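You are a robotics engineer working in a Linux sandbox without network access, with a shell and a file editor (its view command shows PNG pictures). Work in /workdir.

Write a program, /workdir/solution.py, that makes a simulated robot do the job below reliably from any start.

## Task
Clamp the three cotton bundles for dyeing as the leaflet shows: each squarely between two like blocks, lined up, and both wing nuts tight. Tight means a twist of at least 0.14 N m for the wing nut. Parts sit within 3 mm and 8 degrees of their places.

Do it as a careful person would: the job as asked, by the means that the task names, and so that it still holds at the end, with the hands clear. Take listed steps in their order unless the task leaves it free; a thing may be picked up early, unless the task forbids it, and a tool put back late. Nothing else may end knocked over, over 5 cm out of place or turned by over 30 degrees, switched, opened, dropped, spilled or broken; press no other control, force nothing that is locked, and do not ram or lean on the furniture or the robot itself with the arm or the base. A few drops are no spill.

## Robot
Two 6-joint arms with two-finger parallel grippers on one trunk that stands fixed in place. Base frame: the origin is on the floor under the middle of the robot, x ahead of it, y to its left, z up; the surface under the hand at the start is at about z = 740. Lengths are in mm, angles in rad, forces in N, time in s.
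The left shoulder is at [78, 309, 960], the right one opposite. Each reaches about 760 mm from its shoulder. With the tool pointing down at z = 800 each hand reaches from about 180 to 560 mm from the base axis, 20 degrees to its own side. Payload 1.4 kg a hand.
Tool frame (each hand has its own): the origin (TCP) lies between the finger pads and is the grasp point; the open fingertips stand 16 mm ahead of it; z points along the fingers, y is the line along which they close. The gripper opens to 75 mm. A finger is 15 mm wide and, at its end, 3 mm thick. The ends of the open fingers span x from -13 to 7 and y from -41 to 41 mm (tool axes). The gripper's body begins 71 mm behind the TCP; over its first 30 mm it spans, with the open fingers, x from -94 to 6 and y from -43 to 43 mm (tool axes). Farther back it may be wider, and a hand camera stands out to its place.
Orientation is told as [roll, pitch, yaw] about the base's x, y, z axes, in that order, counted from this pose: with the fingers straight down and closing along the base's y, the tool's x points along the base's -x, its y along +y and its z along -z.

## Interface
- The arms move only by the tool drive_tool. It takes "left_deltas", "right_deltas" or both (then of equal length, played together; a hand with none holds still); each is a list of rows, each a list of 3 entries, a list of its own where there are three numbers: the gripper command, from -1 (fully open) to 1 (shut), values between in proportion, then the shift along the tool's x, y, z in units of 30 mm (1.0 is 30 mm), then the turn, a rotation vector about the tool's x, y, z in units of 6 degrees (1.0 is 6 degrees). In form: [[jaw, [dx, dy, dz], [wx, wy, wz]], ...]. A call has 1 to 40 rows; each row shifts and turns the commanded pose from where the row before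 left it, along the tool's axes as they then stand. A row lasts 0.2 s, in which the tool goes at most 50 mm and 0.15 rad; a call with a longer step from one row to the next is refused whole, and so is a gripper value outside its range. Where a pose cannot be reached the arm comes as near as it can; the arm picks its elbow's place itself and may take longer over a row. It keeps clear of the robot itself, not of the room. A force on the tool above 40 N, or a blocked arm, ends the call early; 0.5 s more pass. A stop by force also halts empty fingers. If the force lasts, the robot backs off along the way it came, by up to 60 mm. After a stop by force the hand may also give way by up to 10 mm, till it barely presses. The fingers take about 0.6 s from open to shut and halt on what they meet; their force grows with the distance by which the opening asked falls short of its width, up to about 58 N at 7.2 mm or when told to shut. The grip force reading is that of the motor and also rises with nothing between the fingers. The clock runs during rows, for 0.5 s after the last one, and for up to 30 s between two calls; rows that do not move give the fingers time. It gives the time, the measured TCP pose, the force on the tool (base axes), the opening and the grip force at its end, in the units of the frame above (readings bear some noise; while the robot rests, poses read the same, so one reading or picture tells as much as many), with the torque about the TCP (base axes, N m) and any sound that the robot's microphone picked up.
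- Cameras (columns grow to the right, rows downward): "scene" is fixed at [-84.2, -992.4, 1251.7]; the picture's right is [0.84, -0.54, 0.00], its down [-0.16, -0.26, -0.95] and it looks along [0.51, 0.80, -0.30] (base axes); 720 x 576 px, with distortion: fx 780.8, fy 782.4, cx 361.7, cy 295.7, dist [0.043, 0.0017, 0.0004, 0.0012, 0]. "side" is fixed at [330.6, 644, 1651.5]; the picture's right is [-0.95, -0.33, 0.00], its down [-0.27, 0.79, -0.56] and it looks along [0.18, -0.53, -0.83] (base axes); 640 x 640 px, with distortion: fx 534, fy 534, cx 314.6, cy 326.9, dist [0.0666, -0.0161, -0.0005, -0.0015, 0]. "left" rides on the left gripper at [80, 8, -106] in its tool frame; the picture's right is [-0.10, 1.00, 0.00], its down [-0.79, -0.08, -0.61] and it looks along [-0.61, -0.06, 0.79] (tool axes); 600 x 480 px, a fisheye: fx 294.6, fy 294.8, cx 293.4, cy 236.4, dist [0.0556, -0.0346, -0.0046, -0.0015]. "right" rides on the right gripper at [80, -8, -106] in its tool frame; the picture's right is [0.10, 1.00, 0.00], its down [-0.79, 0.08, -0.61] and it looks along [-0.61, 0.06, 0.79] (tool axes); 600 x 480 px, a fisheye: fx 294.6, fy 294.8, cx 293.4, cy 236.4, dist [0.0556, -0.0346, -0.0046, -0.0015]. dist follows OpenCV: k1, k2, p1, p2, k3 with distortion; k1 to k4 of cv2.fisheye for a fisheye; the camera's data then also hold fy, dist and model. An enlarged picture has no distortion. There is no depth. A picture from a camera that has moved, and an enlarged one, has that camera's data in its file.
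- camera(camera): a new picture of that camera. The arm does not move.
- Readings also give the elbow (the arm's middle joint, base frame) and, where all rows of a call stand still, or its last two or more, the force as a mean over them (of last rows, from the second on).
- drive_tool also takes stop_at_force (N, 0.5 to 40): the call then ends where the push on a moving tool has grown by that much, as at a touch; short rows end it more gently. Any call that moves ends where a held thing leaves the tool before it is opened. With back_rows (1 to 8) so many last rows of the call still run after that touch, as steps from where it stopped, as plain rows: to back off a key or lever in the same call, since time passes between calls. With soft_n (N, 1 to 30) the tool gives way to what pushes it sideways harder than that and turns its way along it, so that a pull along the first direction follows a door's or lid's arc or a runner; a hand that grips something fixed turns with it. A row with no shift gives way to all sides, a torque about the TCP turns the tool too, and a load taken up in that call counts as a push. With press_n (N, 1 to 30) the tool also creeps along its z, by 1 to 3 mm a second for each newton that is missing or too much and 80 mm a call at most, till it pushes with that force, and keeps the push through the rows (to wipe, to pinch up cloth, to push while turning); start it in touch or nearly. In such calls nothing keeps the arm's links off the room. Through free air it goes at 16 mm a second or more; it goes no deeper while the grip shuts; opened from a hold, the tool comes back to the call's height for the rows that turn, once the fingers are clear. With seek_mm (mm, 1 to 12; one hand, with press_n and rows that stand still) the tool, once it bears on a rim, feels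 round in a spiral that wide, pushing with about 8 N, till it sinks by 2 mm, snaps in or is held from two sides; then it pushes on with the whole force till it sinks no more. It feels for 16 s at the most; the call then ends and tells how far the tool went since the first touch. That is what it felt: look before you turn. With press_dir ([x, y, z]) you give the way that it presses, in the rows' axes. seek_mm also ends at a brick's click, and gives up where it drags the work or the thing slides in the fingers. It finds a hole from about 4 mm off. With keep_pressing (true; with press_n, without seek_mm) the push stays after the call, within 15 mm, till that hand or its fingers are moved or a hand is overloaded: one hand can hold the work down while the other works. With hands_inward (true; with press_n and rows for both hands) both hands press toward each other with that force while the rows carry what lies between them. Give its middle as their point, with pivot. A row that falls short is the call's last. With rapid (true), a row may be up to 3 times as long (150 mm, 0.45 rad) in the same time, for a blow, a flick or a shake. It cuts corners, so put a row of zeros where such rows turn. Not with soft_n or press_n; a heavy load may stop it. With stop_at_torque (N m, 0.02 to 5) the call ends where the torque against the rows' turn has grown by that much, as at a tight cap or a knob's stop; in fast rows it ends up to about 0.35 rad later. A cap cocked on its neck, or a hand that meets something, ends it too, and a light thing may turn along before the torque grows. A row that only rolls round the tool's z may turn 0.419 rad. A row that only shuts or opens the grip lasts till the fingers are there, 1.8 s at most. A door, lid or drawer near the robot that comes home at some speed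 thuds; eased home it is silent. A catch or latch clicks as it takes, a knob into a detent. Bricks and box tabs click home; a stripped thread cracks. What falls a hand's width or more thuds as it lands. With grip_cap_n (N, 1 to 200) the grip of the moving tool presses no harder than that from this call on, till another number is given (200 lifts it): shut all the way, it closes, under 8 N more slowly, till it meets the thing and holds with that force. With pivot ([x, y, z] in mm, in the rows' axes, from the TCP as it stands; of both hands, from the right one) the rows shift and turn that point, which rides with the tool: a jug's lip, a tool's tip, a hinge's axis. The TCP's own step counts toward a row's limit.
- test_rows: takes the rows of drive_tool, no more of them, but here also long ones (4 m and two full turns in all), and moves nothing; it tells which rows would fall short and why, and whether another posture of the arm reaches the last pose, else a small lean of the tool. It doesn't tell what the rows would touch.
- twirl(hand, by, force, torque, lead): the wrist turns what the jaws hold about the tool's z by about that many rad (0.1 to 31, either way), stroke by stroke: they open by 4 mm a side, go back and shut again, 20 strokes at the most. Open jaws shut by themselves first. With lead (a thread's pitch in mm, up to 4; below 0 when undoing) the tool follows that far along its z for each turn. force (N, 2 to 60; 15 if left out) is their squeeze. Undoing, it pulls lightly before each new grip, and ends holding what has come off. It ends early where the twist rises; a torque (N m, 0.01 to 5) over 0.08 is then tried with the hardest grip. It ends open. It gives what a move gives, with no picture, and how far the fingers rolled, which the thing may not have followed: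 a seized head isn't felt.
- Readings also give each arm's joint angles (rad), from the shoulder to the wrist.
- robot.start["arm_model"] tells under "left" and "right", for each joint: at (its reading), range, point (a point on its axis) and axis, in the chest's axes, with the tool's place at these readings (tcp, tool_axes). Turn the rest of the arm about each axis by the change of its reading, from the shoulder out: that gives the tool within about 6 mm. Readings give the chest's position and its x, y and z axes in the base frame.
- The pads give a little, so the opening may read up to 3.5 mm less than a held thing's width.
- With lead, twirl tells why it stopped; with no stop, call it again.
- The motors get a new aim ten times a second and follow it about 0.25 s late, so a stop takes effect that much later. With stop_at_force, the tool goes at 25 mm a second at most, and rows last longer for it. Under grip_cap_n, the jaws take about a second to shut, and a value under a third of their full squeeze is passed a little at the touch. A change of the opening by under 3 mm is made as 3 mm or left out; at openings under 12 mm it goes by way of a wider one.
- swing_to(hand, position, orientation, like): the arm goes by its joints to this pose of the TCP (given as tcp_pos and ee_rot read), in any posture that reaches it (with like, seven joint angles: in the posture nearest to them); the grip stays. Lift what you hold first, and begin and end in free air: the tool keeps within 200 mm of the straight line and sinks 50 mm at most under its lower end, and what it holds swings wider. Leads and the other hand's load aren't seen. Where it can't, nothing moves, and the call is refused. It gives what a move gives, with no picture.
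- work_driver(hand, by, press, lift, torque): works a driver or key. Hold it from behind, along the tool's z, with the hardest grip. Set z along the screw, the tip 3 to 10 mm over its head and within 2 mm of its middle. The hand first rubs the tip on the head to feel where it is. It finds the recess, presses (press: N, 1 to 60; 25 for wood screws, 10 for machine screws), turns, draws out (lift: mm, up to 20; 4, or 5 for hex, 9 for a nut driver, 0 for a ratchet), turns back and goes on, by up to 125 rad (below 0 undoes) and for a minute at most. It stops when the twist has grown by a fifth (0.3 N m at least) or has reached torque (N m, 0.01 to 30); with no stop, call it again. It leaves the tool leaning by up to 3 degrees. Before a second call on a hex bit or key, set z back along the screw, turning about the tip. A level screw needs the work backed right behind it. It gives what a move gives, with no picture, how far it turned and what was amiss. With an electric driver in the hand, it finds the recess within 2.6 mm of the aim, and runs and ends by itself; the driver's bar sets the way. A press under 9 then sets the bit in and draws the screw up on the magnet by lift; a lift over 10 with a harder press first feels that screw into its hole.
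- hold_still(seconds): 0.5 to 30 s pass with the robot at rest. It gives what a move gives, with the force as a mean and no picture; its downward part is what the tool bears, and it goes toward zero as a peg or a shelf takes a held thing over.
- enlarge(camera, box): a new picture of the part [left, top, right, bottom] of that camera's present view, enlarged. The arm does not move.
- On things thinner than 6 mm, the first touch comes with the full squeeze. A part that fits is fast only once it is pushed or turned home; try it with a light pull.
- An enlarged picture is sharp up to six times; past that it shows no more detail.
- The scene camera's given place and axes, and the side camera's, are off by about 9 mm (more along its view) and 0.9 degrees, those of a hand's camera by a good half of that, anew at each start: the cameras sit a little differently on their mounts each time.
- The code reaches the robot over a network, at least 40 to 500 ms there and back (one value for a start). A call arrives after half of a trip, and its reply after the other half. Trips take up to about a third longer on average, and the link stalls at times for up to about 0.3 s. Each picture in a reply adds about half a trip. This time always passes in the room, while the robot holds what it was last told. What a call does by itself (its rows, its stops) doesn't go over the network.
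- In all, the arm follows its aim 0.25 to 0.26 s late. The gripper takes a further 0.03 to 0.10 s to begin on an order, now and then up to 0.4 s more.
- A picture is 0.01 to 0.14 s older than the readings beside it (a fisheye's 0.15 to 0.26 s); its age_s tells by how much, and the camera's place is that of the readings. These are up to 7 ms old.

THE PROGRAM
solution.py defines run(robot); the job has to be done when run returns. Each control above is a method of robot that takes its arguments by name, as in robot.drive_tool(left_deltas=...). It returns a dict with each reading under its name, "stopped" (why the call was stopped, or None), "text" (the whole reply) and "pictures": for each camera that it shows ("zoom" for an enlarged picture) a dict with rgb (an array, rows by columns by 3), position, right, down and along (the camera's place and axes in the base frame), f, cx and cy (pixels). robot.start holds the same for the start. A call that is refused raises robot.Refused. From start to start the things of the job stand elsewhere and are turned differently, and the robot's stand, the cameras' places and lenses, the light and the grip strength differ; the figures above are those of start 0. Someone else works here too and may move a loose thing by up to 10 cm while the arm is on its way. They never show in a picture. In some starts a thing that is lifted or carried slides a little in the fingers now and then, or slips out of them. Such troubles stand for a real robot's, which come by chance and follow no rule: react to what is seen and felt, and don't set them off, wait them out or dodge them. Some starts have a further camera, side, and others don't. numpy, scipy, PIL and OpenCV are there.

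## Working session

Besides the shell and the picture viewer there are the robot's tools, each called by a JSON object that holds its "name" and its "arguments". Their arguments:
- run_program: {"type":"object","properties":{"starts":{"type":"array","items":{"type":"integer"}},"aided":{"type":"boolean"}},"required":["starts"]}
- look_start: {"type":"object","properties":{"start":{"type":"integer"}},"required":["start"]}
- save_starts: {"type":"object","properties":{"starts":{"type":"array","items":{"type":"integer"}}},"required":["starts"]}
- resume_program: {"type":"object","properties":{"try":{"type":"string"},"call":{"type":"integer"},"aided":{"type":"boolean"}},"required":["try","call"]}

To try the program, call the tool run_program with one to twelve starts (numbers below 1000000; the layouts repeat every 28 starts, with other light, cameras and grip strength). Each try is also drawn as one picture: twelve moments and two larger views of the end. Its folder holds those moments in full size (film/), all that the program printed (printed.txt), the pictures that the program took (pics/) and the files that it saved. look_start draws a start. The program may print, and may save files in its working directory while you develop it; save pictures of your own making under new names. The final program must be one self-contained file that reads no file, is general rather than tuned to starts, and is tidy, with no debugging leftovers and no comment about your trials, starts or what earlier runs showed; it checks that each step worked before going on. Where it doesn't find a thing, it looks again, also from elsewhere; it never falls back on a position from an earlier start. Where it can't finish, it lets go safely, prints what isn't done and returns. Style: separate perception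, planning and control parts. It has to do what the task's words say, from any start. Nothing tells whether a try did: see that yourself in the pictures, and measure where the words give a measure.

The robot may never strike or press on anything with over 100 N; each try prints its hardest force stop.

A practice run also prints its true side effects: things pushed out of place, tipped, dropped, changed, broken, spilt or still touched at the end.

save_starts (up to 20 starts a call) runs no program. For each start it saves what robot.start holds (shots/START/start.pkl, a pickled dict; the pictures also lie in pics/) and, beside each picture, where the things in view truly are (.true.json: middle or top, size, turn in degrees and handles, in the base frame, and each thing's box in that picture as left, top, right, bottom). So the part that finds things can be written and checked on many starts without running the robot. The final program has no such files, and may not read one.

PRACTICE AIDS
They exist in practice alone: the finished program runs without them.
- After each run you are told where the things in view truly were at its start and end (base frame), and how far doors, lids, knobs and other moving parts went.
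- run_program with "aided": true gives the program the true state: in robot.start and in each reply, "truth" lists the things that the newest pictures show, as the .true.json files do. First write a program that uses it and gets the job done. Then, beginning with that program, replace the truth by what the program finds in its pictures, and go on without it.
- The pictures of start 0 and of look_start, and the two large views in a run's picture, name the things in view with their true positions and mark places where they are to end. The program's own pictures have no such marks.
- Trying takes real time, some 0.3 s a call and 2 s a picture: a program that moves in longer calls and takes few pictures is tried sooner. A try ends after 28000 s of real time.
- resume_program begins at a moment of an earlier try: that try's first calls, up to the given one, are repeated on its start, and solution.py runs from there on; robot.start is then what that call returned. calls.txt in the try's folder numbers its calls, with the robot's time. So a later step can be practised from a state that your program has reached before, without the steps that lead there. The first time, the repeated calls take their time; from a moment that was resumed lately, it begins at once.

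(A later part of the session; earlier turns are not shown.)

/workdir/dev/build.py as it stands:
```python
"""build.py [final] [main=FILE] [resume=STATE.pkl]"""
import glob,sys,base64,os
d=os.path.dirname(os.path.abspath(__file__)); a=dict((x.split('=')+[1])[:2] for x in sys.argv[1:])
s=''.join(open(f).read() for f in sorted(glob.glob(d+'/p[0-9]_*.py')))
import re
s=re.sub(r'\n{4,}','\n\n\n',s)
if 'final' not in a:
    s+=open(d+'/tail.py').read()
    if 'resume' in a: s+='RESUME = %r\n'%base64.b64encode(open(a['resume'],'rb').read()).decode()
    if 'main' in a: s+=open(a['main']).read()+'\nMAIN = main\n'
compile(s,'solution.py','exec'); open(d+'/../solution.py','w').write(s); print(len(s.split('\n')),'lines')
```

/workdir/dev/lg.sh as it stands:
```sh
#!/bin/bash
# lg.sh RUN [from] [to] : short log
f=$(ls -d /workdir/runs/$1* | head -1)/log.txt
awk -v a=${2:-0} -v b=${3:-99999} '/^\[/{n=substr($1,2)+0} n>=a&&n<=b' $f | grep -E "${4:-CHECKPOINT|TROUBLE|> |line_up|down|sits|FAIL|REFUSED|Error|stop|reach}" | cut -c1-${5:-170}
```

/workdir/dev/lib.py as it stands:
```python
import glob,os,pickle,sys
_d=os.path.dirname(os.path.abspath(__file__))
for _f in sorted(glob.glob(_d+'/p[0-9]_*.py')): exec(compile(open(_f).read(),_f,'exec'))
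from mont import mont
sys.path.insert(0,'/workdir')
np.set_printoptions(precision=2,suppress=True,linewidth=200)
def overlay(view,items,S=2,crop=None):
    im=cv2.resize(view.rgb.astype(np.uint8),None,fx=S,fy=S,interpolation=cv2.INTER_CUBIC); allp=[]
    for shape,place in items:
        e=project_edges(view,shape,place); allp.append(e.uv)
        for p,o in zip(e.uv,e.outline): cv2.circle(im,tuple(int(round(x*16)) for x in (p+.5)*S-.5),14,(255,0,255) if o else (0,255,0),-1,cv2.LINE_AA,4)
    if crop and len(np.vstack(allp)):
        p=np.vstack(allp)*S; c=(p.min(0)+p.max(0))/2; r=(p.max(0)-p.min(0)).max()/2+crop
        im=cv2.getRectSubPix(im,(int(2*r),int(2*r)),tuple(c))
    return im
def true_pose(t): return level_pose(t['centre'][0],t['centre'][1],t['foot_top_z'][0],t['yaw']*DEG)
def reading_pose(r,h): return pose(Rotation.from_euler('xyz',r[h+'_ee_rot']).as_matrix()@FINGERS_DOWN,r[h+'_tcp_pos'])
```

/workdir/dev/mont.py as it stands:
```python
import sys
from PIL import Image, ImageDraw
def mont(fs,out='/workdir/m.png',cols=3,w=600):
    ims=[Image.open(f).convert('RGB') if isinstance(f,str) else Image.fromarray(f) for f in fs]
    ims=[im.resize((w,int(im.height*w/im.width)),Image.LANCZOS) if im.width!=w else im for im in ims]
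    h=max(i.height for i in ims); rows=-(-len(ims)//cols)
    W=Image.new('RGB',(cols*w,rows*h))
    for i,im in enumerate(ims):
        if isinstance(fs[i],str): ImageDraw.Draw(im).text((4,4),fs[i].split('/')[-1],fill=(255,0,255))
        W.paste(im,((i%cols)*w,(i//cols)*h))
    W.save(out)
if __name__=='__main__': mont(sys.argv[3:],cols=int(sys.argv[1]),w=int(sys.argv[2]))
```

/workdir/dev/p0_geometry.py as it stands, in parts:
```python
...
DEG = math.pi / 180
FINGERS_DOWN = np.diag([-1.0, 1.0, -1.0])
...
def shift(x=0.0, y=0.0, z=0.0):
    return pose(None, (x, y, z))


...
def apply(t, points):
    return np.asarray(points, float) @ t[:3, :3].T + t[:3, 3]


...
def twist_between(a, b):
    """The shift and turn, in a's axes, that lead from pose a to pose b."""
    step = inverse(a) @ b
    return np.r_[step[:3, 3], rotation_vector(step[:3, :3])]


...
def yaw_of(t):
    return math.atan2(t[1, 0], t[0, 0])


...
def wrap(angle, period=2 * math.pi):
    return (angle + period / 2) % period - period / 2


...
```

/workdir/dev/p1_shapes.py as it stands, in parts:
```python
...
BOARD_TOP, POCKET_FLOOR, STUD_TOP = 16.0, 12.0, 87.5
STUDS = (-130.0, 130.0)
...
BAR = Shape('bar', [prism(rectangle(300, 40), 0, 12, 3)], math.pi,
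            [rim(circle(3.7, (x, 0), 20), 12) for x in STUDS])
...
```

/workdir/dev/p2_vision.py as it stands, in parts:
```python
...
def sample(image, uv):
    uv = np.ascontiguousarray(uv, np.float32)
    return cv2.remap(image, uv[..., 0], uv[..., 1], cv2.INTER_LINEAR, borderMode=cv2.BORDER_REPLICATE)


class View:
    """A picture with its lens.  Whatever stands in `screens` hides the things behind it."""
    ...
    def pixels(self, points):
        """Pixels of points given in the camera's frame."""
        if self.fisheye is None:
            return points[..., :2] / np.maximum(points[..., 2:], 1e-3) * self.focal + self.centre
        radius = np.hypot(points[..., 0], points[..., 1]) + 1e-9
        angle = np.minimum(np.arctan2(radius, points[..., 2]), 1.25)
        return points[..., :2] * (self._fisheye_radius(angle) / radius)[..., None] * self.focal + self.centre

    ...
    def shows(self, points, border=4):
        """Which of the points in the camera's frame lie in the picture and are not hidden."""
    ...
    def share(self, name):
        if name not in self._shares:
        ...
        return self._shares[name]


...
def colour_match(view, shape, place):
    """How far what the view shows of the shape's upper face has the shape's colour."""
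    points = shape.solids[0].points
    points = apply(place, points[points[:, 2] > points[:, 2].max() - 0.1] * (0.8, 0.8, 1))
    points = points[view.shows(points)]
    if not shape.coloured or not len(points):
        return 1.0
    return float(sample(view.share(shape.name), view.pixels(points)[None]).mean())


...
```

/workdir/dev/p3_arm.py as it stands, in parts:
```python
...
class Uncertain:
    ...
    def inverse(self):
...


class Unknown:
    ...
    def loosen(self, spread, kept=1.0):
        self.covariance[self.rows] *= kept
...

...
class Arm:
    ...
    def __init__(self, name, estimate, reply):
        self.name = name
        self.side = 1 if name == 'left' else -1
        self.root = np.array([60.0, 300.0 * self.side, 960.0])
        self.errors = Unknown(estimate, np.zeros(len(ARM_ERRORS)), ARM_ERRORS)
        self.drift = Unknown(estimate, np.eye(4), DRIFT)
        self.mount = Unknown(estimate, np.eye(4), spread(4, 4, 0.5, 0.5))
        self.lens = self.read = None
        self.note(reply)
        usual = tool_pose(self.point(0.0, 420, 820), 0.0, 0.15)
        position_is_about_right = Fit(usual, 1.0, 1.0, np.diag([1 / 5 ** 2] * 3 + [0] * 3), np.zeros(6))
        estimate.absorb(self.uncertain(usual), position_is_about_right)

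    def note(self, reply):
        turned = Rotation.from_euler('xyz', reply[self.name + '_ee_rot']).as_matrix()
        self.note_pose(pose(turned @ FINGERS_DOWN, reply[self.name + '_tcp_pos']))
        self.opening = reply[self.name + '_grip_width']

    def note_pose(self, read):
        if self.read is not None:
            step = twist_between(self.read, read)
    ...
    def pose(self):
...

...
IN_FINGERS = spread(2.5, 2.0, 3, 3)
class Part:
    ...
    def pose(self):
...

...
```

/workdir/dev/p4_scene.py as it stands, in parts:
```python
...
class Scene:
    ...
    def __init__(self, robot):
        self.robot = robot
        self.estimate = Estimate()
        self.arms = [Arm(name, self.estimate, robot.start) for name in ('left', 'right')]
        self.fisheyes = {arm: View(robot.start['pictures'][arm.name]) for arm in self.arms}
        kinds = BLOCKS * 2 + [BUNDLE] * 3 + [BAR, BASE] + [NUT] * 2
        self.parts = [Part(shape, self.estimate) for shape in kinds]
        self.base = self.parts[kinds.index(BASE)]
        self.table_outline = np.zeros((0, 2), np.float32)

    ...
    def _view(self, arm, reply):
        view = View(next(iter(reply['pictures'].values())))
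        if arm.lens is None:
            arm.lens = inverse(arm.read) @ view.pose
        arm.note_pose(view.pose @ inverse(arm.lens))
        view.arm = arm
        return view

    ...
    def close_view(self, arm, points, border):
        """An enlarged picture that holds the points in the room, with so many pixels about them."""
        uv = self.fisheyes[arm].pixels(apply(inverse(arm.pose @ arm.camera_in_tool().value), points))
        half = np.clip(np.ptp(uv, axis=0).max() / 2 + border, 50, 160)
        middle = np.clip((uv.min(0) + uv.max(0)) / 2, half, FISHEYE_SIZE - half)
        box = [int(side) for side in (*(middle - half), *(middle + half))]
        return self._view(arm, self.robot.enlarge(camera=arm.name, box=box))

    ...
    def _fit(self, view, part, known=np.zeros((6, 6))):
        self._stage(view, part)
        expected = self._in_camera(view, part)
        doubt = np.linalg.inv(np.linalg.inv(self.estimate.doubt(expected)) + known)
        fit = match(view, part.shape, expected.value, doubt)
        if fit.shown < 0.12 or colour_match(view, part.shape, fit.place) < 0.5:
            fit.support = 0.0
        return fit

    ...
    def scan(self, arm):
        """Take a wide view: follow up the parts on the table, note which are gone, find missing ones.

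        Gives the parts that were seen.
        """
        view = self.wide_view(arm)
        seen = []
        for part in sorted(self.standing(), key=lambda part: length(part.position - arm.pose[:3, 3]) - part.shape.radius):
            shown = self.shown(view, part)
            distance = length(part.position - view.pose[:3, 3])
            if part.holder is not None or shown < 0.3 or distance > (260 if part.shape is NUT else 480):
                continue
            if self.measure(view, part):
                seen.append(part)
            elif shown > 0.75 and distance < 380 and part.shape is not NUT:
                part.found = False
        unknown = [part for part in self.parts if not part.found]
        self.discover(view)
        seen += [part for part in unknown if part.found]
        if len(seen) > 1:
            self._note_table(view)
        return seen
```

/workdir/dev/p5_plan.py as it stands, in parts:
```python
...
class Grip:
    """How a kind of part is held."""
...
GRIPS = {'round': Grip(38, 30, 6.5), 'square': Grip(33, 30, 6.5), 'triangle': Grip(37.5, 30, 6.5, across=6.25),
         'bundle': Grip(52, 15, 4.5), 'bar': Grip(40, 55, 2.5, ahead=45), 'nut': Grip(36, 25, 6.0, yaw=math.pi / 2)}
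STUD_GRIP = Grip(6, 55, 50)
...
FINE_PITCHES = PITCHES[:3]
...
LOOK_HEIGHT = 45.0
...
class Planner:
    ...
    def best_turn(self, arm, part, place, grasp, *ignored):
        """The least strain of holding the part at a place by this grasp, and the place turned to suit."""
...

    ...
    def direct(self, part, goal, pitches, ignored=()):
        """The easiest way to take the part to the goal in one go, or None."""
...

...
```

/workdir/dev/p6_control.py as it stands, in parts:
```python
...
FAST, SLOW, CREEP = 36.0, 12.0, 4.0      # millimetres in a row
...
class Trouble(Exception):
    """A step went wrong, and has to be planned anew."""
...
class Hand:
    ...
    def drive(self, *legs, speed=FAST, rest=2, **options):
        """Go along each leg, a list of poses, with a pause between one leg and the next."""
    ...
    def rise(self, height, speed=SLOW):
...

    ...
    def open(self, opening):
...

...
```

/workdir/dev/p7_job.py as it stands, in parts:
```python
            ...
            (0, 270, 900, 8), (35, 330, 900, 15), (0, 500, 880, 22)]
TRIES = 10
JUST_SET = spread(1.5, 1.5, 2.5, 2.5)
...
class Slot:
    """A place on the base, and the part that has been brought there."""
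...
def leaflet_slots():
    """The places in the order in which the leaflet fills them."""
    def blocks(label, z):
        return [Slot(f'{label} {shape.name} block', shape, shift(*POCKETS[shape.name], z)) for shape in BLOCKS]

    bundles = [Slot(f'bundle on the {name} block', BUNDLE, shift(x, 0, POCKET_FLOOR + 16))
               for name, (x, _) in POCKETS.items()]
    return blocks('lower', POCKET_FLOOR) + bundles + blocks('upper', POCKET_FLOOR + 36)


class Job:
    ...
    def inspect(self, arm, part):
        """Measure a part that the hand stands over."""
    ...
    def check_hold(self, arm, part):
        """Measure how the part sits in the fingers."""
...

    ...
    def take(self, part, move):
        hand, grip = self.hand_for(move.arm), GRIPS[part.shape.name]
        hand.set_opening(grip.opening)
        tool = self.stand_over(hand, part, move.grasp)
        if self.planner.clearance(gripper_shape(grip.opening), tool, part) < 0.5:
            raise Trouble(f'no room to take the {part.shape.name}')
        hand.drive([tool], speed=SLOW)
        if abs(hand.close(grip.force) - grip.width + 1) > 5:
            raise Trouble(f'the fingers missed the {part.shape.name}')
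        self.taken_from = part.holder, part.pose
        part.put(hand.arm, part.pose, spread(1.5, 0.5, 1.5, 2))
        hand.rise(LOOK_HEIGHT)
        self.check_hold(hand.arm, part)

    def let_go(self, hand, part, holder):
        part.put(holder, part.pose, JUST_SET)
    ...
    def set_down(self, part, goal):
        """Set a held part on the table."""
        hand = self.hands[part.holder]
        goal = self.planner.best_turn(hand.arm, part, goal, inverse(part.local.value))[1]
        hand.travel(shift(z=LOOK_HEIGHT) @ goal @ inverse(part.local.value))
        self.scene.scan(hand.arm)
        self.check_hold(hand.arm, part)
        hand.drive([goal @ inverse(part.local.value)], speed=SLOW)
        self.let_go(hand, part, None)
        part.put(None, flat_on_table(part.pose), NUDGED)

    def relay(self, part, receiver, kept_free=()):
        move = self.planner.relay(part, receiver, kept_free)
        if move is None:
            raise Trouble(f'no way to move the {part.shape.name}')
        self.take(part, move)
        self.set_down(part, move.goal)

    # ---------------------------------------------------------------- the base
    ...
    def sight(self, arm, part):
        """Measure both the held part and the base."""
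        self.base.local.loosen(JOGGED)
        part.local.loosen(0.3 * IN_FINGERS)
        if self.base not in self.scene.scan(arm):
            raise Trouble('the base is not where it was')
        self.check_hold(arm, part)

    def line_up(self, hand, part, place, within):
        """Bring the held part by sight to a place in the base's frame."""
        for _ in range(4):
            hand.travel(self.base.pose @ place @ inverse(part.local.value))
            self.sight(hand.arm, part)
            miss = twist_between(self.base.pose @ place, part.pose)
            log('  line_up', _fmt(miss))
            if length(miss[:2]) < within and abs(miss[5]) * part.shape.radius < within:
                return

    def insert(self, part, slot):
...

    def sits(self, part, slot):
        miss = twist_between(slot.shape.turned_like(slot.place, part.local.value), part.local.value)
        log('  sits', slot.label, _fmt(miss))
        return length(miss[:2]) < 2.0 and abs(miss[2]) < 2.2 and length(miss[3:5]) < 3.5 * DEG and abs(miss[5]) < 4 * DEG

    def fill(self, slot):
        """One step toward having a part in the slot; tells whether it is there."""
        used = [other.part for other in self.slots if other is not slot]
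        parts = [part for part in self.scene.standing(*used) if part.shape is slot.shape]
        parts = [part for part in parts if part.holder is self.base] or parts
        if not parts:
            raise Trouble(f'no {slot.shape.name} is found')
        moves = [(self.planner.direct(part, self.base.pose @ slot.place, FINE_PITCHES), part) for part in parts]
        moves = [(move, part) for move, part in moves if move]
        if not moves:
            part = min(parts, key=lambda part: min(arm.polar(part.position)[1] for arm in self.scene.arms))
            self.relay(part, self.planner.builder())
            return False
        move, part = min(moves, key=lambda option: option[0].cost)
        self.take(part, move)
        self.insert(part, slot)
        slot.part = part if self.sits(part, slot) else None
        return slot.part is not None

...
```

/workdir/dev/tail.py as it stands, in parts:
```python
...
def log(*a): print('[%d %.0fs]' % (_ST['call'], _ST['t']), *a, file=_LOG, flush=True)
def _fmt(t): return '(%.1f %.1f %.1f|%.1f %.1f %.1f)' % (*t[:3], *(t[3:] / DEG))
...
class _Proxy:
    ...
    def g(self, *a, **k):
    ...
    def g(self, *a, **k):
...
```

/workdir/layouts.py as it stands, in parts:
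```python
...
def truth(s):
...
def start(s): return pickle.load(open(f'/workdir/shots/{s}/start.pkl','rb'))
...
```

```bash
cd /workdir/dev; export OMP_NUM_THREADS=1 OPENBLAS_NUM_THREADS=1; cat > /tmp/a.py <<'E'
import sys; sys.path.insert(0,'/workdir/dev')
from lib import *
from layouts import truth
for s in range(28):
    T=truth(s); g=lambda k:[t for t in T if k in t['name']]
    bar=true_pose(g('bar')[0]); base=true_pose(g('base')[0]); lf=g('leaflet')
    o=[]
    for root in((60,300),(60,-300)):
        p=apply(inverse(bar),(*root,740)); o.append('perp %3.0f along %4.0f'%(abs(p[1]),p[0]))
    print(s,'bar',bar[:2,3],'%4.0f'%(wrap(yaw_of(bar),math.pi)/DEG),'base',base[:2,3],'%4.0f'%(wrap(yaw_of(base),math.pi)/DEG),'| L',o[0],'| R',o[1],'| leaf',[(t['centre'][:2],t['size'],t['yaw']) for t in lf][:1])
E
python /tmp/a.py; dev=1; ./lg.sh 011_start21 225 999 'CHECKPOINT|TROUBLE|sits'
```

```text
0 bar [ 661. -140.]  -85 base [471. 164.]  -68 | L perp 560 along  491 | R perp 613 along -107 | leaf []
1 bar [585. 261.]  -90 base [ 596. -214.]  -74 | L perp 525 along   39 | R perp 525 along -561 | leaf []
2 bar [687.  72.]  -72 base [468. 145.]  -44 | L perp 526 along -411 | R perp 711 along  160 | leaf []
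3 bar [688. 353.]   73 base [483. 265.]  -60 | L perp 585 along  234 | R perp 410 along  808 | leaf []
4 bar [701. 370.]   86 base [475. 152.]  -74 | L perp 635 along -115 | R perp 593 along -713 | leaf []
5 bar [531. 146.]  -81 base [361. 117.]   64 | L perp 441 along  226 | R perp 535 along -367 | leaf []
6 bar [618. 165.]  -81 base [486. 227.]   79 | L perp 530 along  221 | R perp 624 along -372 | leaf []
7 bar [581. 341.]   87 base [445. 219.]   77 | L perp 518 along   68 | R perp 487 along  667 | leaf []
8 bar [586. -15.]   85 base [391.  47.]  -71 | L perp 551 along  268 | R perp 499 along -330 | leaf []
9 bar [570. 184.]  -78 base [384. 201.]   53 | L perp 475 along -220 | R perp 599 along  367 | leaf []
10 bar [662. 233.]   89 base [455. 288.]  -44 | L perp 603 along  -56 | R perp 593 along  543 | leaf []
11 bar [565. 252.]  -83 base [358. 109.]  -22 | L perp 495 along -109 | R perp 569 along  486 | leaf []
12 bar [321. 126.]  -80 base [563. 129.]   87 | L perp 227 along  217 | R perp 331 along -374 | leaf []
13 bar [572. 227.]   88 base [375. 284.]  -44 | L perp 514 along  -55 | R perp 493 along  545 | leaf []
14 bar [599. -47.]   86 base [484. 130.]  -89 | L perp 562 along  309 | R perp 520 along -290 | leaf []
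15 bar [592. 117.]  -87 base [446. 133.]  -63 | L perp 522 along -211 | R perp 553 along  389 | leaf []
16 bar [575.  74.]  -77 base [407. 151.]  -75 | L perp 451 along  336 | R perp 586 along -249 | leaf []
17 bar [664. 343.]   86 base [477. 258.]  -51 | L perp 600 along   85 | R perp 558 along  684 | leaf []
18 bar [638. 291.]   87 base [512. 139.]  -71 | L perp 578 along  -21 | R perp 546 along -620 | leaf []
19 bar [639.  -1.]  -82 base [456. 139.]   54 | L perp 531 along  379 | R perp 615 along -216 | leaf []
20 bar [611.  56.]  -76 base [416.  49.]  -60 | L perp 476 along -370 | R perp 621 along  212 | leaf []
21 bar [524.  73.]  -90 base [363. 205.]  -81 | L perp 464 along  227 | R perp 464 along -373 | leaf []
22 bar [602. 192.]   80 base [455. 234.]   74 | L perp 553 along  -12 | R perp 448 along  579 | leaf []
23 bar [474. 227.]    6 base [480. 111.]   -1 | L perp 116 along -404 | R perp 481 along -467 | leaf []
24 bar [673.  94.]  -84 base [460.  92.]  -14 | L perp 588 along -269 | R perp 651 along  328 | leaf []
25 bar [650. 165.]  -90 base [517.  87.]  -79 | L perp 590 along -135 | R perp 590 along  465 | leaf []
26 bar [461. 165.]    3 base [433. 333.]   35 | L perp 156 along -393 | R perp 443 along -425 | leaf []
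27 bar [ 638. -119.]  -90 base [517. 119.]   80 | L perp 578 along -419 | R perp 578 along  181 | leaf []
[225 465s]   sits bundle on the round block (-0.8 0.4 -1.6|0.8 -0.4 -0.5)
[225 465s] CHECKPOINT fill bundle on the square block
[233 487s] TROUBLE in insert the base is not where it was
[233 487s] TROUBLE in fill the base is not where it was
[239 500s] CHECKPOINT fill bundle on the square block
[247 516s] TROUBLE in insert the base is not where it was
[247 516s] TROUBLE in fill the base is not where it was
[253 529s] CHECKPOINT fill bundle on the square block
[261 546s] TROUBLE in insert the base is not where it was
[261 546s] TROUBLE in fill the base is not where it was
[267 559s] CHECKPOINT fill bundle on the square block
[275 576s] TROUBLE in insert the base is not where it was
[275 576s] TROUBLE in fill the base is not where it was
[281 589s] CHECKPOINT fill bundle on the square block
[289 606s] TROUBLE in insert the base is not where it was
[289 606s] TROUBLE in fill the base is not where it was
[295 618s] CHECKPOINT fill bundle on the square block
[303 635s] TROUBLE in insert the base is not where it was
[303 635s] TROUBLE in fill the base is not where it was
[309 648s] CHECKPOINT fill bundle on the square block
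[319 669s] TROUBLE in insert the base is not where it was
[319 669s] TROUBLE in fill the base is not where it was
[325 682s] CHECKPOINT fill bundle on the square block
[333 699s] TROUBLE in insert the base is not where it was
[333 699s] TROUBLE in fill the base is not where it was
[339 712s] CHECKPOINT fill bundle on the square block
[347 728s] TROUBLE in insert the base is not where it was
[347 728s] TROUBLE in fill the base is not where it was
[353 741s] CHECKPOINT fill bundle on the square block
[362 758s] TROUBLE in insert the base is not where it was
[362 758s] TROUBLE in fill the base is not where it was
[362 758s] CHECKPOINT end
```

```bash
cd /workdir/dev; python - <<'E'
import re
def sub(f,a,b,n=1):
    s=open(f).read(); assert s.count(a)>=1,(f,a); open(f,'w').write(s.replace(a,b) if n==0 else s.replace(a,b,n))
# lens from the start, readings from replies only
sub('p3_arm.py','''        self.lens = self.read = None
        self.note(reply)
''','''        self.read = None
        self.note(reply)
        self.fisheye = View(reply['pictures'][name])
        self.lens = inverse(self.read) @ self.fisheye.pose
''')
sub('p3_arm.py','''        self.note_pose(pose(turned @ FINGERS_DOWN, reply[self.name + '_tcp_pos']))
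        self.opening = reply[self.name + '_grip_width']

    def note_pose(self, read):
        if self.read is not None:''','''        read = pose(turned @ FINGERS_DOWN, reply[self.name + '_tcp_pos'])
        self.opening = reply[self.name + '_grip_width']
        if self.read is not None:''')
sub('p4_scene.py',"        self.fisheyes = {arm: View(robot.start['pictures'][arm.name]) for arm in self.arms}\n","")
sub('p4_scene.py','''        if arm.lens is None:
            arm.lens = inverse(arm.read) @ view.pose
        arm.note_pose(view.pose @ inverse(arm.lens))
''','')
sub('p4_scene.py','self.fisheyes[arm].pixels','arm.fisheye.pixels')
sub('p4_scene.py','''part.holder is not None or shown < 0.3 or distance''','''part.holder is not None or shown < (0.12 if part is self.base else 0.3) or distance''')
sub('p2_vision.py','''    """How far what the view shows of the shape's upper face has the shape's colour."""
    points = shape.solids[0].points
    points = apply(place, points[points[:, 2] > points[:, 2].max() - 0.1] * (0.8, 0.8, 1))
    points = points[view.shows(points)]
    if not shape.coloured or not len(points):
        return 1.0
    return float(sample(view.share(shape.name), view.pixels(points)[None]).mean())
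''','''    """How far the shape's upper face, or else all that lies inside its outline, has the shape's colour."""
    points = shape.solids[0].points
    middle, matches = points.mean(0), []
    for inside in (points[points[:, 2] > points[:, 2].max() - 0.1] * (0.8, 0.8, 1), middle + 0.8 * (points - middle)):
        inside = apply(place, inside)
        inside = inside[view.shows(inside)]
        if shape.coloured and len(inside):
            matches.append(float(sample(view.share(shape.name), view.pixels(inside)[None]).mean()))
    return max(matches, default=1.0)
''')
sub('p4_scene.py','colour_match(view, part.shape, fit.place) < 0.5','colour_match(view, part.shape, fit.place) < 0.35')
sub('p5_plan.py',"'bar': Grip(40, 55, 2.5, ahead=45)","'bar': Grip(40, 55, 2.5)")
E
grep -n "lens\|fisheye" t_replay.py t_plan.py t_cam.py | head; cat t_replay.py
```

```text
t_replay.py:9:        s.start['pictures']={k:dict(v,rgb=np.zeros((480,600,3))) for k,v in st['lenses'].items()}
t_replay.py:26:    for a,x in zip(sc.arms,r.st['arms']): a.lens=x[1]; a.read=None; a.note_pose(x[0])
t_plan.py:13:        v=View(r.start['pictures'][a.name]); a.lens=inverse(a.read)@v.pose; v.arm=a; sc._note_table(v)
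t_cam.py:6:def true_camera(v,TH,lens):
t_cam.py:8:    C=v.pose.copy(); tool=inverse(lens); base=[(finger_shape(75),tool,6),(PALM,tool,6)]
from t_cam import *
import lib
class Fake:
    def __init__(s,run):
        s.run=run; s.calls=[(int(l.split()[0]),l.split()[-1]) for l in open(run+'/calls.txt')]; s.n=int(run.split('start')[-1])
        s.pics={c:picture(run,c) for c,k in s.calls if k in('camera','enlarge')}
        from layouts import start
        s.start=dict(start(s.n%28)); st=pickle.load(open(sorted(glob.glob(run+'/state_*'))[-1],'rb')); s.st=st
        s.start['pictures']={k:dict(v,rgb=np.zeros((480,600,3))) for k,v in st['lenses'].items()}
    def camera(s,camera): return {'pictures':{camera:s.pics[s.at]}}
    def enlarge(s,camera,box):
        w=View(s.pics[s.at]); mid=w.rays([(box[0]+box[2])/2,(box[1]+box[3])/2])
        for c,p in s.pics.items():
            if 'model' not in p and np.allclose(p['position'],s.pics[s.at]['position'],atol=.3) and (np.abs(View(p).pixels(mid)-300)<120).all() and (p['f']>1000)==(box[2]-box[0]<170): return {'pictures':{'zoom':p}}
        cs=w.rays([(box[0],box[1]),(box[2],box[3]),(box[0],box[3]),(box[2],box[1])]); cs=cs[:,:2]/cs[:,2:]; f=600/np.ptp(cs,axis=0).max(); c=300-f*(cs.min(0)+cs.max(0))/2
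        uv=np.stack(np.meshgrid(np.arange(600),np.arange(600)),-1); r=np.dstack([(uv-c)/f,np.ones((600,600))])
        p={k:v for k,v in s.pics[s.at].items() if k not in('model','dist','fy')}; p.update(rgb=sample(w.rgb,w.pixels(r)),f=f,cx=c[0],cy=c[1]); return {'pictures':{'zoom':p}}
def gauge(sc,TH):
    P=[p for p in sc.parts if p.found]; Q=[min((t for s_,t in TH if s_ is p.shape),key=lambda t:length(t[:3,3]-p.position)) for p in P]
    a=np.array([p.position[:2] for p in P]); b=np.array([q[:2,3] for q in Q]); A=(a-a.mean(0))@[1,1j]; B=(b-b.mean(0))@[1,1j]; k=(A*B.conj()).sum()/(abs(B)**2).sum()
    return 'shift %s yaw %.1f scale %+.1f%% resid %s'%((a-b).mean(0).round(),np.angle(k)/DEG,100*(abs(k)-1),np.sort(abs(A-B*k/abs(k)))[::-1][:4].round(1))
if __name__=='__main__':
  V='-v' in sys.argv
  for run in [a for a in sys.argv[1:] if a!='-v']:
    run=folder(run); r=Fake(run); sc=Scene(r); TH=things(r.n); done=set(); fails=[]
    for a,x in zip(sc.arms,r.st['arms']): a.lens=x[1]; a.read=None; a.note_pose(x[0])
    of=sc._fit
    def _fit(view,part,*k):
        f=of(view,part,*k)
        if V: print('   ',part.shape.name,'%.2f'%f.support,'%.2f'%f.shown,'surprise %.1f'%sc.estimate.weigh(sc._in_camera(view,part),f)[2])
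        if f.support<.6: fails.append('%s@%d:%.2f'%(part.shape.name,r.at,f.support))
        return f
    sc._fit=_fit
    for c,k in r.calls:
        if k!='camera': continue
        r.at=c; a=sc.arms[0 if r.pics[c]['position'][1]>0 else 1]
        if a not in done: sc.calibrate_camera(a); done.add(a)
        sc.scan(a)
        if V and sum(p.found for p in sc.parts)>2:
            print(c,gauge(sc,TH)); C=a.pose@a.camera_in_tool().value; v=View(r.pics[c]); print('  cam est-read',C[:3,3]-v.pose[:3,3],rotation_vector(C[:3,:3]@v.pose[:3,:3].T)/DEG, 'sd',np.sqrt(np.diag(sc.estimate.covariance))[a.errors.rows][:6]/DEG)
    print(r.n,gauge(sc,TH),'missing',[p.shape.name for p in sc.parts if not p.found],'base flip' if abs(wrap(yaw_of(sc.base.pose)-yaw_of([t for s_,t in TH if s_ is BASE][0])))>1 else '',*fails)
    if V: print([(p.shape.name,(p.position-min((t for s_,t in TH if s_ is p.shape),key=lambda t:length(t[:3,3]-p.position))[:3,3]).round().tolist()) for p in sc.parts if p.found])
    if V: [print(a.errors.value[:12]/DEG,a.errors.value[12:]) for a in sc.arms]
```

```bash
cd /workdir/dev; python - <<'E'
import re
def sub(f,a,b,n=1):
    s=open(f).read(); assert s.count(a)>=1,(f,a); open(f,'w').write(s.replace(a,b) if n==0 else s.replace(a,b,n))
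sub('t_replay.py','a.lens=x[1]; a.read=None; a.note_pose(x[0])','a.lens=x[1]')
sub('t_plan.py','a.lens=inverse(a.read)@v.pose; ','')
sub('p7_job.py','''    return blocks('lower', POCKET_FLOOR) + bundles + blocks('upper', POCKET_FLOOR + 36)
''','''    bar = Slot('bar', BAR, shift(z=POCKET_FLOOR + 52))
    return blocks('lower', POCKET_FLOOR) + bundles + blocks('upper', POCKET_FLOOR + 36) + [bar]
''')
sub('p7_job.py','''        part.local.loosen(0.3 * IN_FINGERS)
        if self.base not in self.scene.scan(arm):
            raise Trouble('the base is not where it was')
        self.check_hold(arm, part)
''','''        part.local.loosen(0.3 * IN_FINGERS)
        seen = self.base in self.scene.scan(arm)
        self.check_hold(arm, part)
        return seen
''')
sub('p7_job.py','''            self.sight(hand.arm, part)
            miss''','''            if not self.sight(hand.arm, part) and within > 2:
                raise Trouble('the base is not where it was')
            miss''')
sub('p7_job.py','''    def sits(self, part, slot):''','''    def fit_bar(self, part, slot):
        hand = self.hands[part.holder]
        goal = self.planner.best_turn(hand.arm, part, self.base.pose @ slot.place, inverse(part.local.value))[1]
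        place = inverse(self.base.pose) @ goal
        above = shift(z=STUD_TOP + 4 - place[2, 3]) @ place
        forward = math.copysign(1, -part.local.value[0, 0])
        inward = math.copysign(1, apply(inverse(goal), hand.arm.root)[1])
        self.line_up(hand, part, above @ shift(-110 * forward, 60 * inward, 20), 10)
        self.line_up(hand, part, above @ shift(0, 45 * inward, 0), 3)
        self.line_up(hand, part, above, 0.6)
        for depth in (7, 13):
            hand.drive([self.base.pose @ shift(z=-depth) @ above @ inverse(part.local.value)], speed=CREEP)
            self.sight(hand.arm, part)
            log('  down', _fmt(twist_between(self.base.pose @ shift(z=-depth) @ above, part.pose)))
        ends = apply(inverse(self.base.pose) @ part.pose, [(x, 0, 0) for x in STUDS])
        if ends[:, 2].max() > STUD_TOP - 4:
            raise Trouble('the bar rests on a stud')
        hand.drive([self.base.pose @ shift(z=-0.5) @ place @ inverse(part.local.value)], speed=CREEP)
        self.let_go(hand, part, self.base)
        self.inspect(hand.arm, part)

    def sits(self, part, slot):''')
sub('p7_job.py','''        self.insert(part, slot)
        slot.part''','''        (self.fit_bar if part.shape is BAR else self.insert)(part, slot)
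        slot.part''')
sub('p7_job.py',"self.planner.direct(part, self.base.pose @ slot.place, FINE_PITCHES)","self.planner.direct(part, self.base.pose @ slot.place, FINE_PITCHES, [self.base] * (part.shape is BAR))")
sub('p7_job.py','''        hand.rise(LOOK_HEIGHT)
        self.check_hold(hand.arm, part)

    def let_go''','''        hand.rise(LOOK_HEIGHT)

    def let_go''')
sub('p7_job.py','''        self.scene.scan(hand.arm)
        self.check_hold(hand.arm, part)
        hand.drive([goal''','''        self.scene.scan(hand.arm)
        hand.drive([goal''')
sub('p7_job.py','''        self.take(part, move)
        (self''','''        self.take(part, move)
        self.check_hold(move.arm, part)
        (self''')
sub('p7_job.py','TRIES = 10','TRIES = 4')
E
python build.py; python t_plan.py 21 5 9
```

```text
1710 lines
21 miss [] edge 210 stretch -24 left | bundle:1 2s
5 miss [] edge 205 stretch -92 left | 1s
9 miss [] edge 172 stretch -58 left | bundle:1 2s
```

{"name": "run_program", "arguments": {"starts": [21,5,9], "aided": true}}

```text
start 21: the program ran to its end; ended at 160 s after 65 calls; force stops 0; side effects: dc round is still touched; picture: runs/013_start21/film.png
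truly, at the start (base frame, mm): dye clamp base middle [363.0, 205.0, 784.0], turned -81.0 degrees; round resist block middle [304.0, 409.0, 748.0], turned 117.0 degrees; round resist block middle [406.0, 547.0, 748.0], turned -23.0 degrees; folded cotton bundle middle [386.0, 6.0, 750.0], turned -101.0 degrees; square resist block middle [272.0, 519.0, 748.0], turned 111.0 degrees; square resist block middle [514.0, 560.0, 748.0], turned -133.0 degrees; folded cotton bundle middle [418.0, -101.0, 750.0], turned -79.0 degrees; triangle resist block middle [456.0, 649.0, 748.0], turned -36.0 degrees; triangle resist block middle [421.0, 445.0, 748.0], turned -55.0 degrees; folded cotton bundle middle [533.0, -161.0, 750.0], turned -105.0 degrees; clamp bar middle [524.0, 73.0, 746.0], turned 90.0 degrees; wing nut middle [277.0, -48.0, 750.0], turned -101.0 degrees; wing nut middle [341.0, -73.0, 750.0], turned -63.0 degrees
truly, at the end (base frame, mm): dye clamp base middle [363.0, 205.0, 784.0], turned -81.0 degrees; round resist block middle [351.0, 298.0, 863.0], turned -151.0 degrees; round resist block middle [406.0, 547.0, 748.0], turned -23.0 degrees; folded cotton bundle middle [386.0, 6.0, 750.0], turned -101.0 degrees; square resist block middle [272.0, 519.0, 748.0], turned 111.0 degrees; square resist block middle [514.0, 560.0, 748.0], turned -133.0 degrees; folded cotton bundle middle [418.0, -101.0, 750.0], turned -79.0 degrees; triangle resist block middle [456.0, 649.0, 748.0], turned -36.0 degrees; triangle resist block middle [421.0, 445.0, 748.0], turned -55.0 degrees; folded cotton bundle middle [533.0, -161.0, 750.0], turned -105.0 degrees; clamp bar middle [524.0, 73.0, 746.0], turned 90.0 degrees; wing nut middle [277.0, -48.0, 750.0],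 turned -101.0 degrees; wing nut middle [341.0, -73.0, 750.0], turned -63.0 degrees; centre medallion middle [355.0, -615.0, 744.0], turned -90.0 degrees; blue fabric petal middle [406.0, -716.0, 746.0], turned -79.0 degrees; pink fabric petal middle [511.0, -714.0, 746.0], turned -103.0 degrees
Traceback (most recent call last):
  File "solution.py", line 1706, in run
    try: MAIN(job) if MAIN else job.run()
                                ~~~~~~~^^
  File "solution.py", line 1602, in run
    self.persist(slot.label, self.fill, slot)
    ~~~~~~~~~~~~^^^^^^^^^^^^^^^^^^^^^^^^^^^^^
  File "solution.py", line 1596, in persist
    raise Unfinished(label)
<run_path>.Unfinished: lower round block

calls 65 sim 159.9 cpu 35 missing []

start 5: the program ran to its end; ended at 450 s after 257 calls; force stops 0; side effects: none; picture: runs/013_start5/film.png
truly, at the start (base frame, mm): dye clamp base middle [361.0, 117.0, 784.0], turned -116.0 degrees; round resist block middle [311.0, 328.0, 748.0], turned -59.0 degrees; round resist block middle [478.0, 478.0, 748.0], turned -82.0 degrees; folded cotton bundle middle [477.0, -81.0, 750.0], turned -86.0 degrees; square resist block middle [288.0, 395.0, 748.0], turned -84.0 degrees; square resist block middle [401.0, 486.0, 748.0], turned -80.0 degrees; folded cotton bundle middle [392.0, -142.0, 750.0], turned -109.0 degrees; triangle resist block middle [323.0, 502.0, 748.0], turned 93.0 degrees; triangle resist block middle [374.0, 329.0, 748.0], turned -84.0 degrees; folded cotton bundle middle [535.0, -304.0, 750.0], turned -95.0 degrees; clamp bar middle [531.0, 146.0, 746.0], turned 99.0 degrees; wing nut middle [324.0, -123.0, 750.0], turned -108.0 degrees; wing nut middle [415.0, -236.0, 750.0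], turned -37.0 degrees
truly, at the end (base frame, mm): dye clamp base middle [361.0, 117.0, 784.0], turned -116.0 degrees; round resist block middle [394.0, 185.0, 760.0], turned -37.0 degrees; round resist block middle [478.0, 478.0, 748.0], turned -82.0 degrees; folded cotton bundle middle [477.0, -81.0, 750.0], turned -86.0 degrees; square resist block middle [361.0, 116.0, 760.0], turned -115.0 degrees; square resist block middle [401.0, 486.0, 748.0], turned -80.0 degrees; folded cotton bundle middle [394.0, 182.0, 778.0], turned -25.0 degrees; triangle resist block middle [323.0, 502.0, 748.0], turned 93.0 degrees; triangle resist block middle [320.0, 48.0, 760.0], turned 124.0 degrees; folded cotton bundle middle [360.0, 114.0, 778.0], turned -25.0 degrees; clamp bar middle [531.0, 146.0, 746.0], turned 99.0 degrees; wing nut middle [324.0, -123.0, 750.0], turned -108.0 degrees; wing nut middle [415.0, -236.0, 750.0], turned -37.0 degrees; dye clamp leaflet middle [773.0, 137.0, 873.0], turned -85.0 degrees
Traceback (most recent call last):
  File "solution.py", line 1706, in run
    try: MAIN(job) if MAIN else job.run()
                                ~~~~~~~^^
  File "solution.py", line 1602, in run
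    self.persist(slot.label, self.fill, slot)
    ~~~~~~~~~~~~^^^^^^^^^^^^^^^^^^^^^^^^^^^^^
  File "solution.py", line 1596, in persist
    raise Unfinished(label)
<run_path>.Unfinished: bundle on the square block

calls 257 sim 448.4 cpu 79 missing []

start 9: the program ran to its end; ended at 410 s after 235 calls; force stops 0; side effects: none; picture: runs/013_start9/film.png
truly, at the start (base frame, mm): dye clamp base middle [384.0, 201.0, 784.0], turned 53.0 degrees; round resist block middle [352.0, 422.0, 748.0], turned -126.0 degrees; round resist block middle [492.0, 451.0, 748.0], turned -138.0 degrees; folded cotton bundle middle [440.0, -50.0, 750.0], turned 139.0 degrees; square resist block middle [336.0, 491.0, 748.0], turned -49.0 degrees; square resist block middle [418.0, 604.0, 748.0], turned 114.0 degrees; folded cotton bundle middle [529.0, -31.0, 750.0], turned 41.0 degrees; triangle resist block middle [258.0, 567.0, 748.0], turned -71.0 degrees; triangle resist block middle [419.0, 416.0, 748.0], turned -177.0 degrees; folded cotton bundle middle [536.0, -197.0, 750.0], turned 27.0 degrees; clamp bar middle [570.0, 184.0, 746.0], turned -78.0 degrees; wing nut middle [279.0, -34.0, 750.0], turned -114.0 degrees; wing nut middle [341.0, -63.0, 750.0], turned -85.0 degrees
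truly, at the end (base frame, mm): dye clamp base middle [384.0, 201.0, 784.0], turned 53.0 degrees; round resist block middle [338.0, 140.0, 760.0], turned 117.0 degrees; round resist block middle [337.0, 140.0, 796.0], turned 153.0 degrees; folded cotton bundle middle [384.0, 198.0, 778.0], turned -127.0 degrees; square resist block middle [384.0, 200.0, 796.0], turned -128.0 degrees; square resist block middle [384.0, 200.0, 760.0], turned 52.0 degrees; folded cotton bundle middle [428.0, 259.0, 778.0], turned 142.0 degrees; triangle resist block middle [431.0, 253.0, 760.0], turned 173.0 degrees; triangle resist block middle [431.0, 251.0, 796.0], turned 172.0 degrees; folded cotton bundle middle [338.0, 138.0, 778.0], turned 52.0 degrees; clamp bar middle [570.0, 184.0, 746.0], turned -78.0 degrees; wing nut middle [279.0, -34.0, 750.0], turned -114.0 degrees; wing nut middle [341.0, -63.0, 750.0], turned -85.0 degrees; centre medallion middle [355.0, -665.0, 744.0], turned -90.0 degrees; dye clamp leaflet middle [748.0, 100.0, 873.0], turned -88.0 degrees; red fabric petal middle [301.0, -765.0, 746.0], turned -88.0 degrees
Traceback (most recent call last):
  File "solution.py", line 1706, in run
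    try: MAIN(job) if MAIN else job.run()
                                ~~~~~~~^^
  File "solution.py", line 1602, in run
    self.persist(slot.label, self.fill, slot)
    ~~~~~~~~~~~~^^^^^^^^^^^^^^^^^^^^^^^^^^^^^
  File "solution.py", line 1596, in persist
    raise Unfinished(label)
<run_path>.Unfinished: bar

calls 235 sim 409.7 cpu 74 missing []
```

```bash
cd /workdir; dev/lg.sh 013_start21 | head -40; echo; dev/lg.sh 013_start5 20 999 'CHECKPOINT|TROUBLE|sits|down' | head -70; echo;  dev/lg.sh 013_start9 20 999 'CHECKPOINT|TROUBLE|sits|down' | head -70
```

```text
[0 0s] > survey
[4 0s]   adopt #10 bundle 7 FAIL sup 0.37 shown 1.00 d 423 (-12.7 -23.1 3.1|-0.2 -0.0 6.6) 
[4 0s]   adopt #11 bundle 7 FAIL sup 0.95 shown 0.67 d 504 (-0.5 43.5 8.7|5.1 1.0 -1.9) 
[6 0s]   adopt #13 nut 12 FAIL sup 0.34 shown 1.00 d 410 (5.7 -17.1 -10.9|-0.7 -2.1 41.2) 
[20 53s] CHECKPOINT position_base 
[20 53s] CHECKPOINT fill lower round block
[20 53s] > take round0 left
[28 70s] > insert round0 lower round block
[29 76s] drive_tool left 26  [349.4, 291.1, 874.7] F [-1.5, 1.4, -0.8] T [-0.01, 0.03, -0.06] w 36.7 26.0  left hand out of reach, approached as far as the arm can: row 1
[29 76s] TROUBLE in insert the arm did not get there
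[29 76s] TROUBLE in fill the arm did not get there
[29 76s] > recover
[29 76s] > set_down round0 
[34 88s] CHECKPOINT fill lower round block
[34 88s] > take round0 left
[40 98s] > insert round0 lower round block
[41 104s] drive_tool left 26  [348.7, 292.5, 874.5] F [-3.0, 0.2, -0.4] T [0.01, 0.01, -0.09] w 36.7 25.8  left hand out of reach, approached as far as the arm can: row 1
[41 104s] TROUBLE in insert the arm did not get there
[41 104s] TROUBLE in fill the arm did not get there
[41 104s] > recover
[41 104s] > set_down round0 
[46 116s] CHECKPOINT fill lower round block
[46 116s] > take round0 left
[52 126s] > insert round0 lower round block
[53 132s] drive_tool left 26  [349.2, 290.1, 873.8] F [-1.7, 1.3, 0.0] T [-0.03, 0.0, -0.05] w 36.7 26.0  left hand out of reach, approached as far as the arm can: row 18
[53 132s] TROUBLE in insert the arm did not get there
[53 132s] TROUBLE in fill the arm did not get there
[53 132s] > recover
[53 132s] > set_down round0 
[58 144s] CHECKPOINT fill lower round block
[58 144s] > take round0 left
[64 155s] > insert round0 lower round block
[65 160s] drive_tool left 26  [348.8, 290.5, 874.3] F [-1.3, -0.3, -0.2] T [0.04, -0.02, -0.08] w 36.9 26.7  left hand out of reach, approached as far as the arm can: row
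[65 160s] TROUBLE in insert the arm did not get there
[65 160s] TROUBLE in fill the arm did not get there
[65 160s] CHECKPOINT end

[26 68s] TROUBLE in insert the arm did not get there
[26 68s] TROUBLE in fill the arm did not get there
[26 68s] > set_down round0 
[31 81s] CHECKPOINT fill lower round block
[53 117s]   down (-0.9 -2.7 0.5|-0.4 0.0 -0.0)
[57 121s]   sits lower round block (-0.5 -0.6 -0.1|-0.2 -0.3 -0.0)
[57 121s] CHECKPOINT fill lower square block
[61 134s] TROUBLE in take the fingers missed the square
[61 134s] TROUBLE in fill the fingers missed the square
[62 137s] CHECKPOINT fill lower square block
[84 170s]   down (-0.1 0.9 0.9|0.1 0.2 0.1)
[88 174s]   sits lower square block (-0.2 1.4 1.8|-0.1 0.2 0.8)
[88 174s] CHECKPOINT fill lower triangle block
[95 196s] TROUBLE in insert the arm did not get there
[95 196s] TROUBLE in fill the arm did not get there
[95 196s] > set_down triangle5 
[100 208s] CHECKPOINT fill lower triangle block
[107 223s] TROUBLE in insert the arm did not get there
[107 223s] TROUBLE in fill the arm did not get there
[107 223s] > set_down triangle5 
[112 236s] CHECKPOINT fill lower triangle block
[128 265s]   down (-0.8 0.5 -0.7|0.3 0.1 -0.2)
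[132 268s]   sits lower triangle block (-1.5 -0.6 -1.8|-0.2 -0.4 0.1)
[132 268s] CHECKPOINT fill bundle on the round block
[154 310s]   down (-0.4 1.2 -0.4|0.3 -0.0 0.0)
[158 314s]   sits bundle on the round block (1.4 1.3 -1.8|0.0 0.7 0.6)
[158 314s] CHECKPOINT fill bundle on the square block
[181 354s]   down (-0.6 -0.0 -1.7|0.2 0.1 -0.4)
[185 358s]   sits bundle on the square block (0.1 -1.0 -2.4|-0.6 -2.1 0.0)
[185 358s] CHECKPOINT fill bundle on the square block
[199 378s]   down (0.6 -0.4 0.1|0.4 -0.1 0.0)
[203 382s]   sits bundle on the square block (0.4 -1.0 -2.2|-0.1 -1.5 0.2)
[203 382s] CHECKPOINT fill bundle on the square block
[226 411s]   down (-0.4 -0.1 -0.4|-0.2 0.2 -0.2)
[230 415s]   sits bundle on the square block (-0.7 -0.7 -2.4|-0.5 -2.1 0.3)
[230 415s] CHECKPOINT fill bundle on the square block
[253 445s]   down (0.9 0.2 0.9|-0.1 -0.2 -0.2)
[257 448s]   sits bundle on the square block (0.5 -0.6 -2.3|-0.5 -2.1 0.1)
[257 448s] CHECKPOINT end

[30 83s] CHECKPOINT position_base 
[30 83s] CHECKPOINT fill lower round block
[44 114s]   down (0.4 -0.3 0.2|0.2 0.1 -0.2)
[48 117s]   sits lower round block (-0.0 0.5 0.1|0.6 0.4 -0.4)
[48 117s] CHECKPOINT fill lower square block
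[71 155s]   down (0.6 0.7 0.9|-0.0 -0.2 0.0)
[75 158s]   sits lower square block (-0.3 0.8 2.1|-0.1 0.2 -0.3)
[75 158s] CHECKPOINT fill lower triangle block
[91 189s]   down (-0.9 0.1 -0.1|-0.2 0.0 0.2)
[95 192s]   sits lower triangle block (0.3 1.3 -0.0|0.4 0.3 -0.0)
[95 192s] CHECKPOINT fill bundle on the round block
[112 226s]   down (-0.4 -0.9 -0.7|0.1 -0.1 -0.2)
[116 229s]   sits bundle on the round block (-2.3 -0.0 -1.3|-0.3 -0.8 -0.3)
[116 229s] CHECKPOINT fill bundle on the round block
[139 257s]   down (-0.2 0.1 -0.8|0.1 -0.0 -0.0)
[143 260s]   sits bundle on the round block (-0.9 0.9 -1.2|0.1 -0.3 -0.1)
[143 260s] CHECKPOINT fill bundle on the square block
[157 295s]   down (-0.5 -0.9 -0.9|-0.2 -0.1 0.2)
[161 298s]   sits bundle on the square block (-0.7 0.4 -1.8|0.3 -0.2 0.3)
[161 298s] CHECKPOINT fill bundle on the triangle block
[174 326s]   down (0.1 -0.2 0.6|-0.0 -0.2 -0.2)
[178 329s]   sits bundle on the triangle block (0.7 0.9 -1.2|-2.2 -0.8 0.2)
[178 329s] CHECKPOINT fill upper round block
[197 356s]   down (0.0 -0.5 -0.8|0.1 -0.0 0.0)
[201 359s]   sits upper round block (-0.2 0.2 -0.4|0.8 0.1 -0.0)
[201 359s] CHECKPOINT fill upper square block
[214 382s]   down (-0.2 -0.2 0.1|0.2 -0.1 -0.2)
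[218 386s]   sits upper square block (0.2 -0.1 0.7|-0.1 -0.0 -0.2)
[218 386s] CHECKPOINT fill upper triangle block
[231 406s]   down (0.1 0.5 -0.5|-0.2 0.1 -0.2)
[235 410s]   sits upper triangle block (0.4 0.6 -1.2|-0.2 0.0 -0.1)
[235 410s] CHECKPOINT fill bar
[235 410s] TROUBLE in relay no way to move the bar
[235 410s] TROUBLE in fill no way to move the bar
[235 410s] CHECKPOINT fill bar
[235 410s] TROUBLE in relay no way to move the bar
[235 410s] TROUBLE in fill no way to move the bar
[235 410s] CHECKPOINT fill bar
[235 410s] TROUBLE in relay no way to move the bar
[235 410s] TROUBLE in fill no way to move the bar
[235 410s] CHECKPOINT fill bar
[235 410s] TROUBLE in relay no way to move the bar
[235 410s] TROUBLE in fill no way to move the bar
[235 410s] CHECKPOINT end
```

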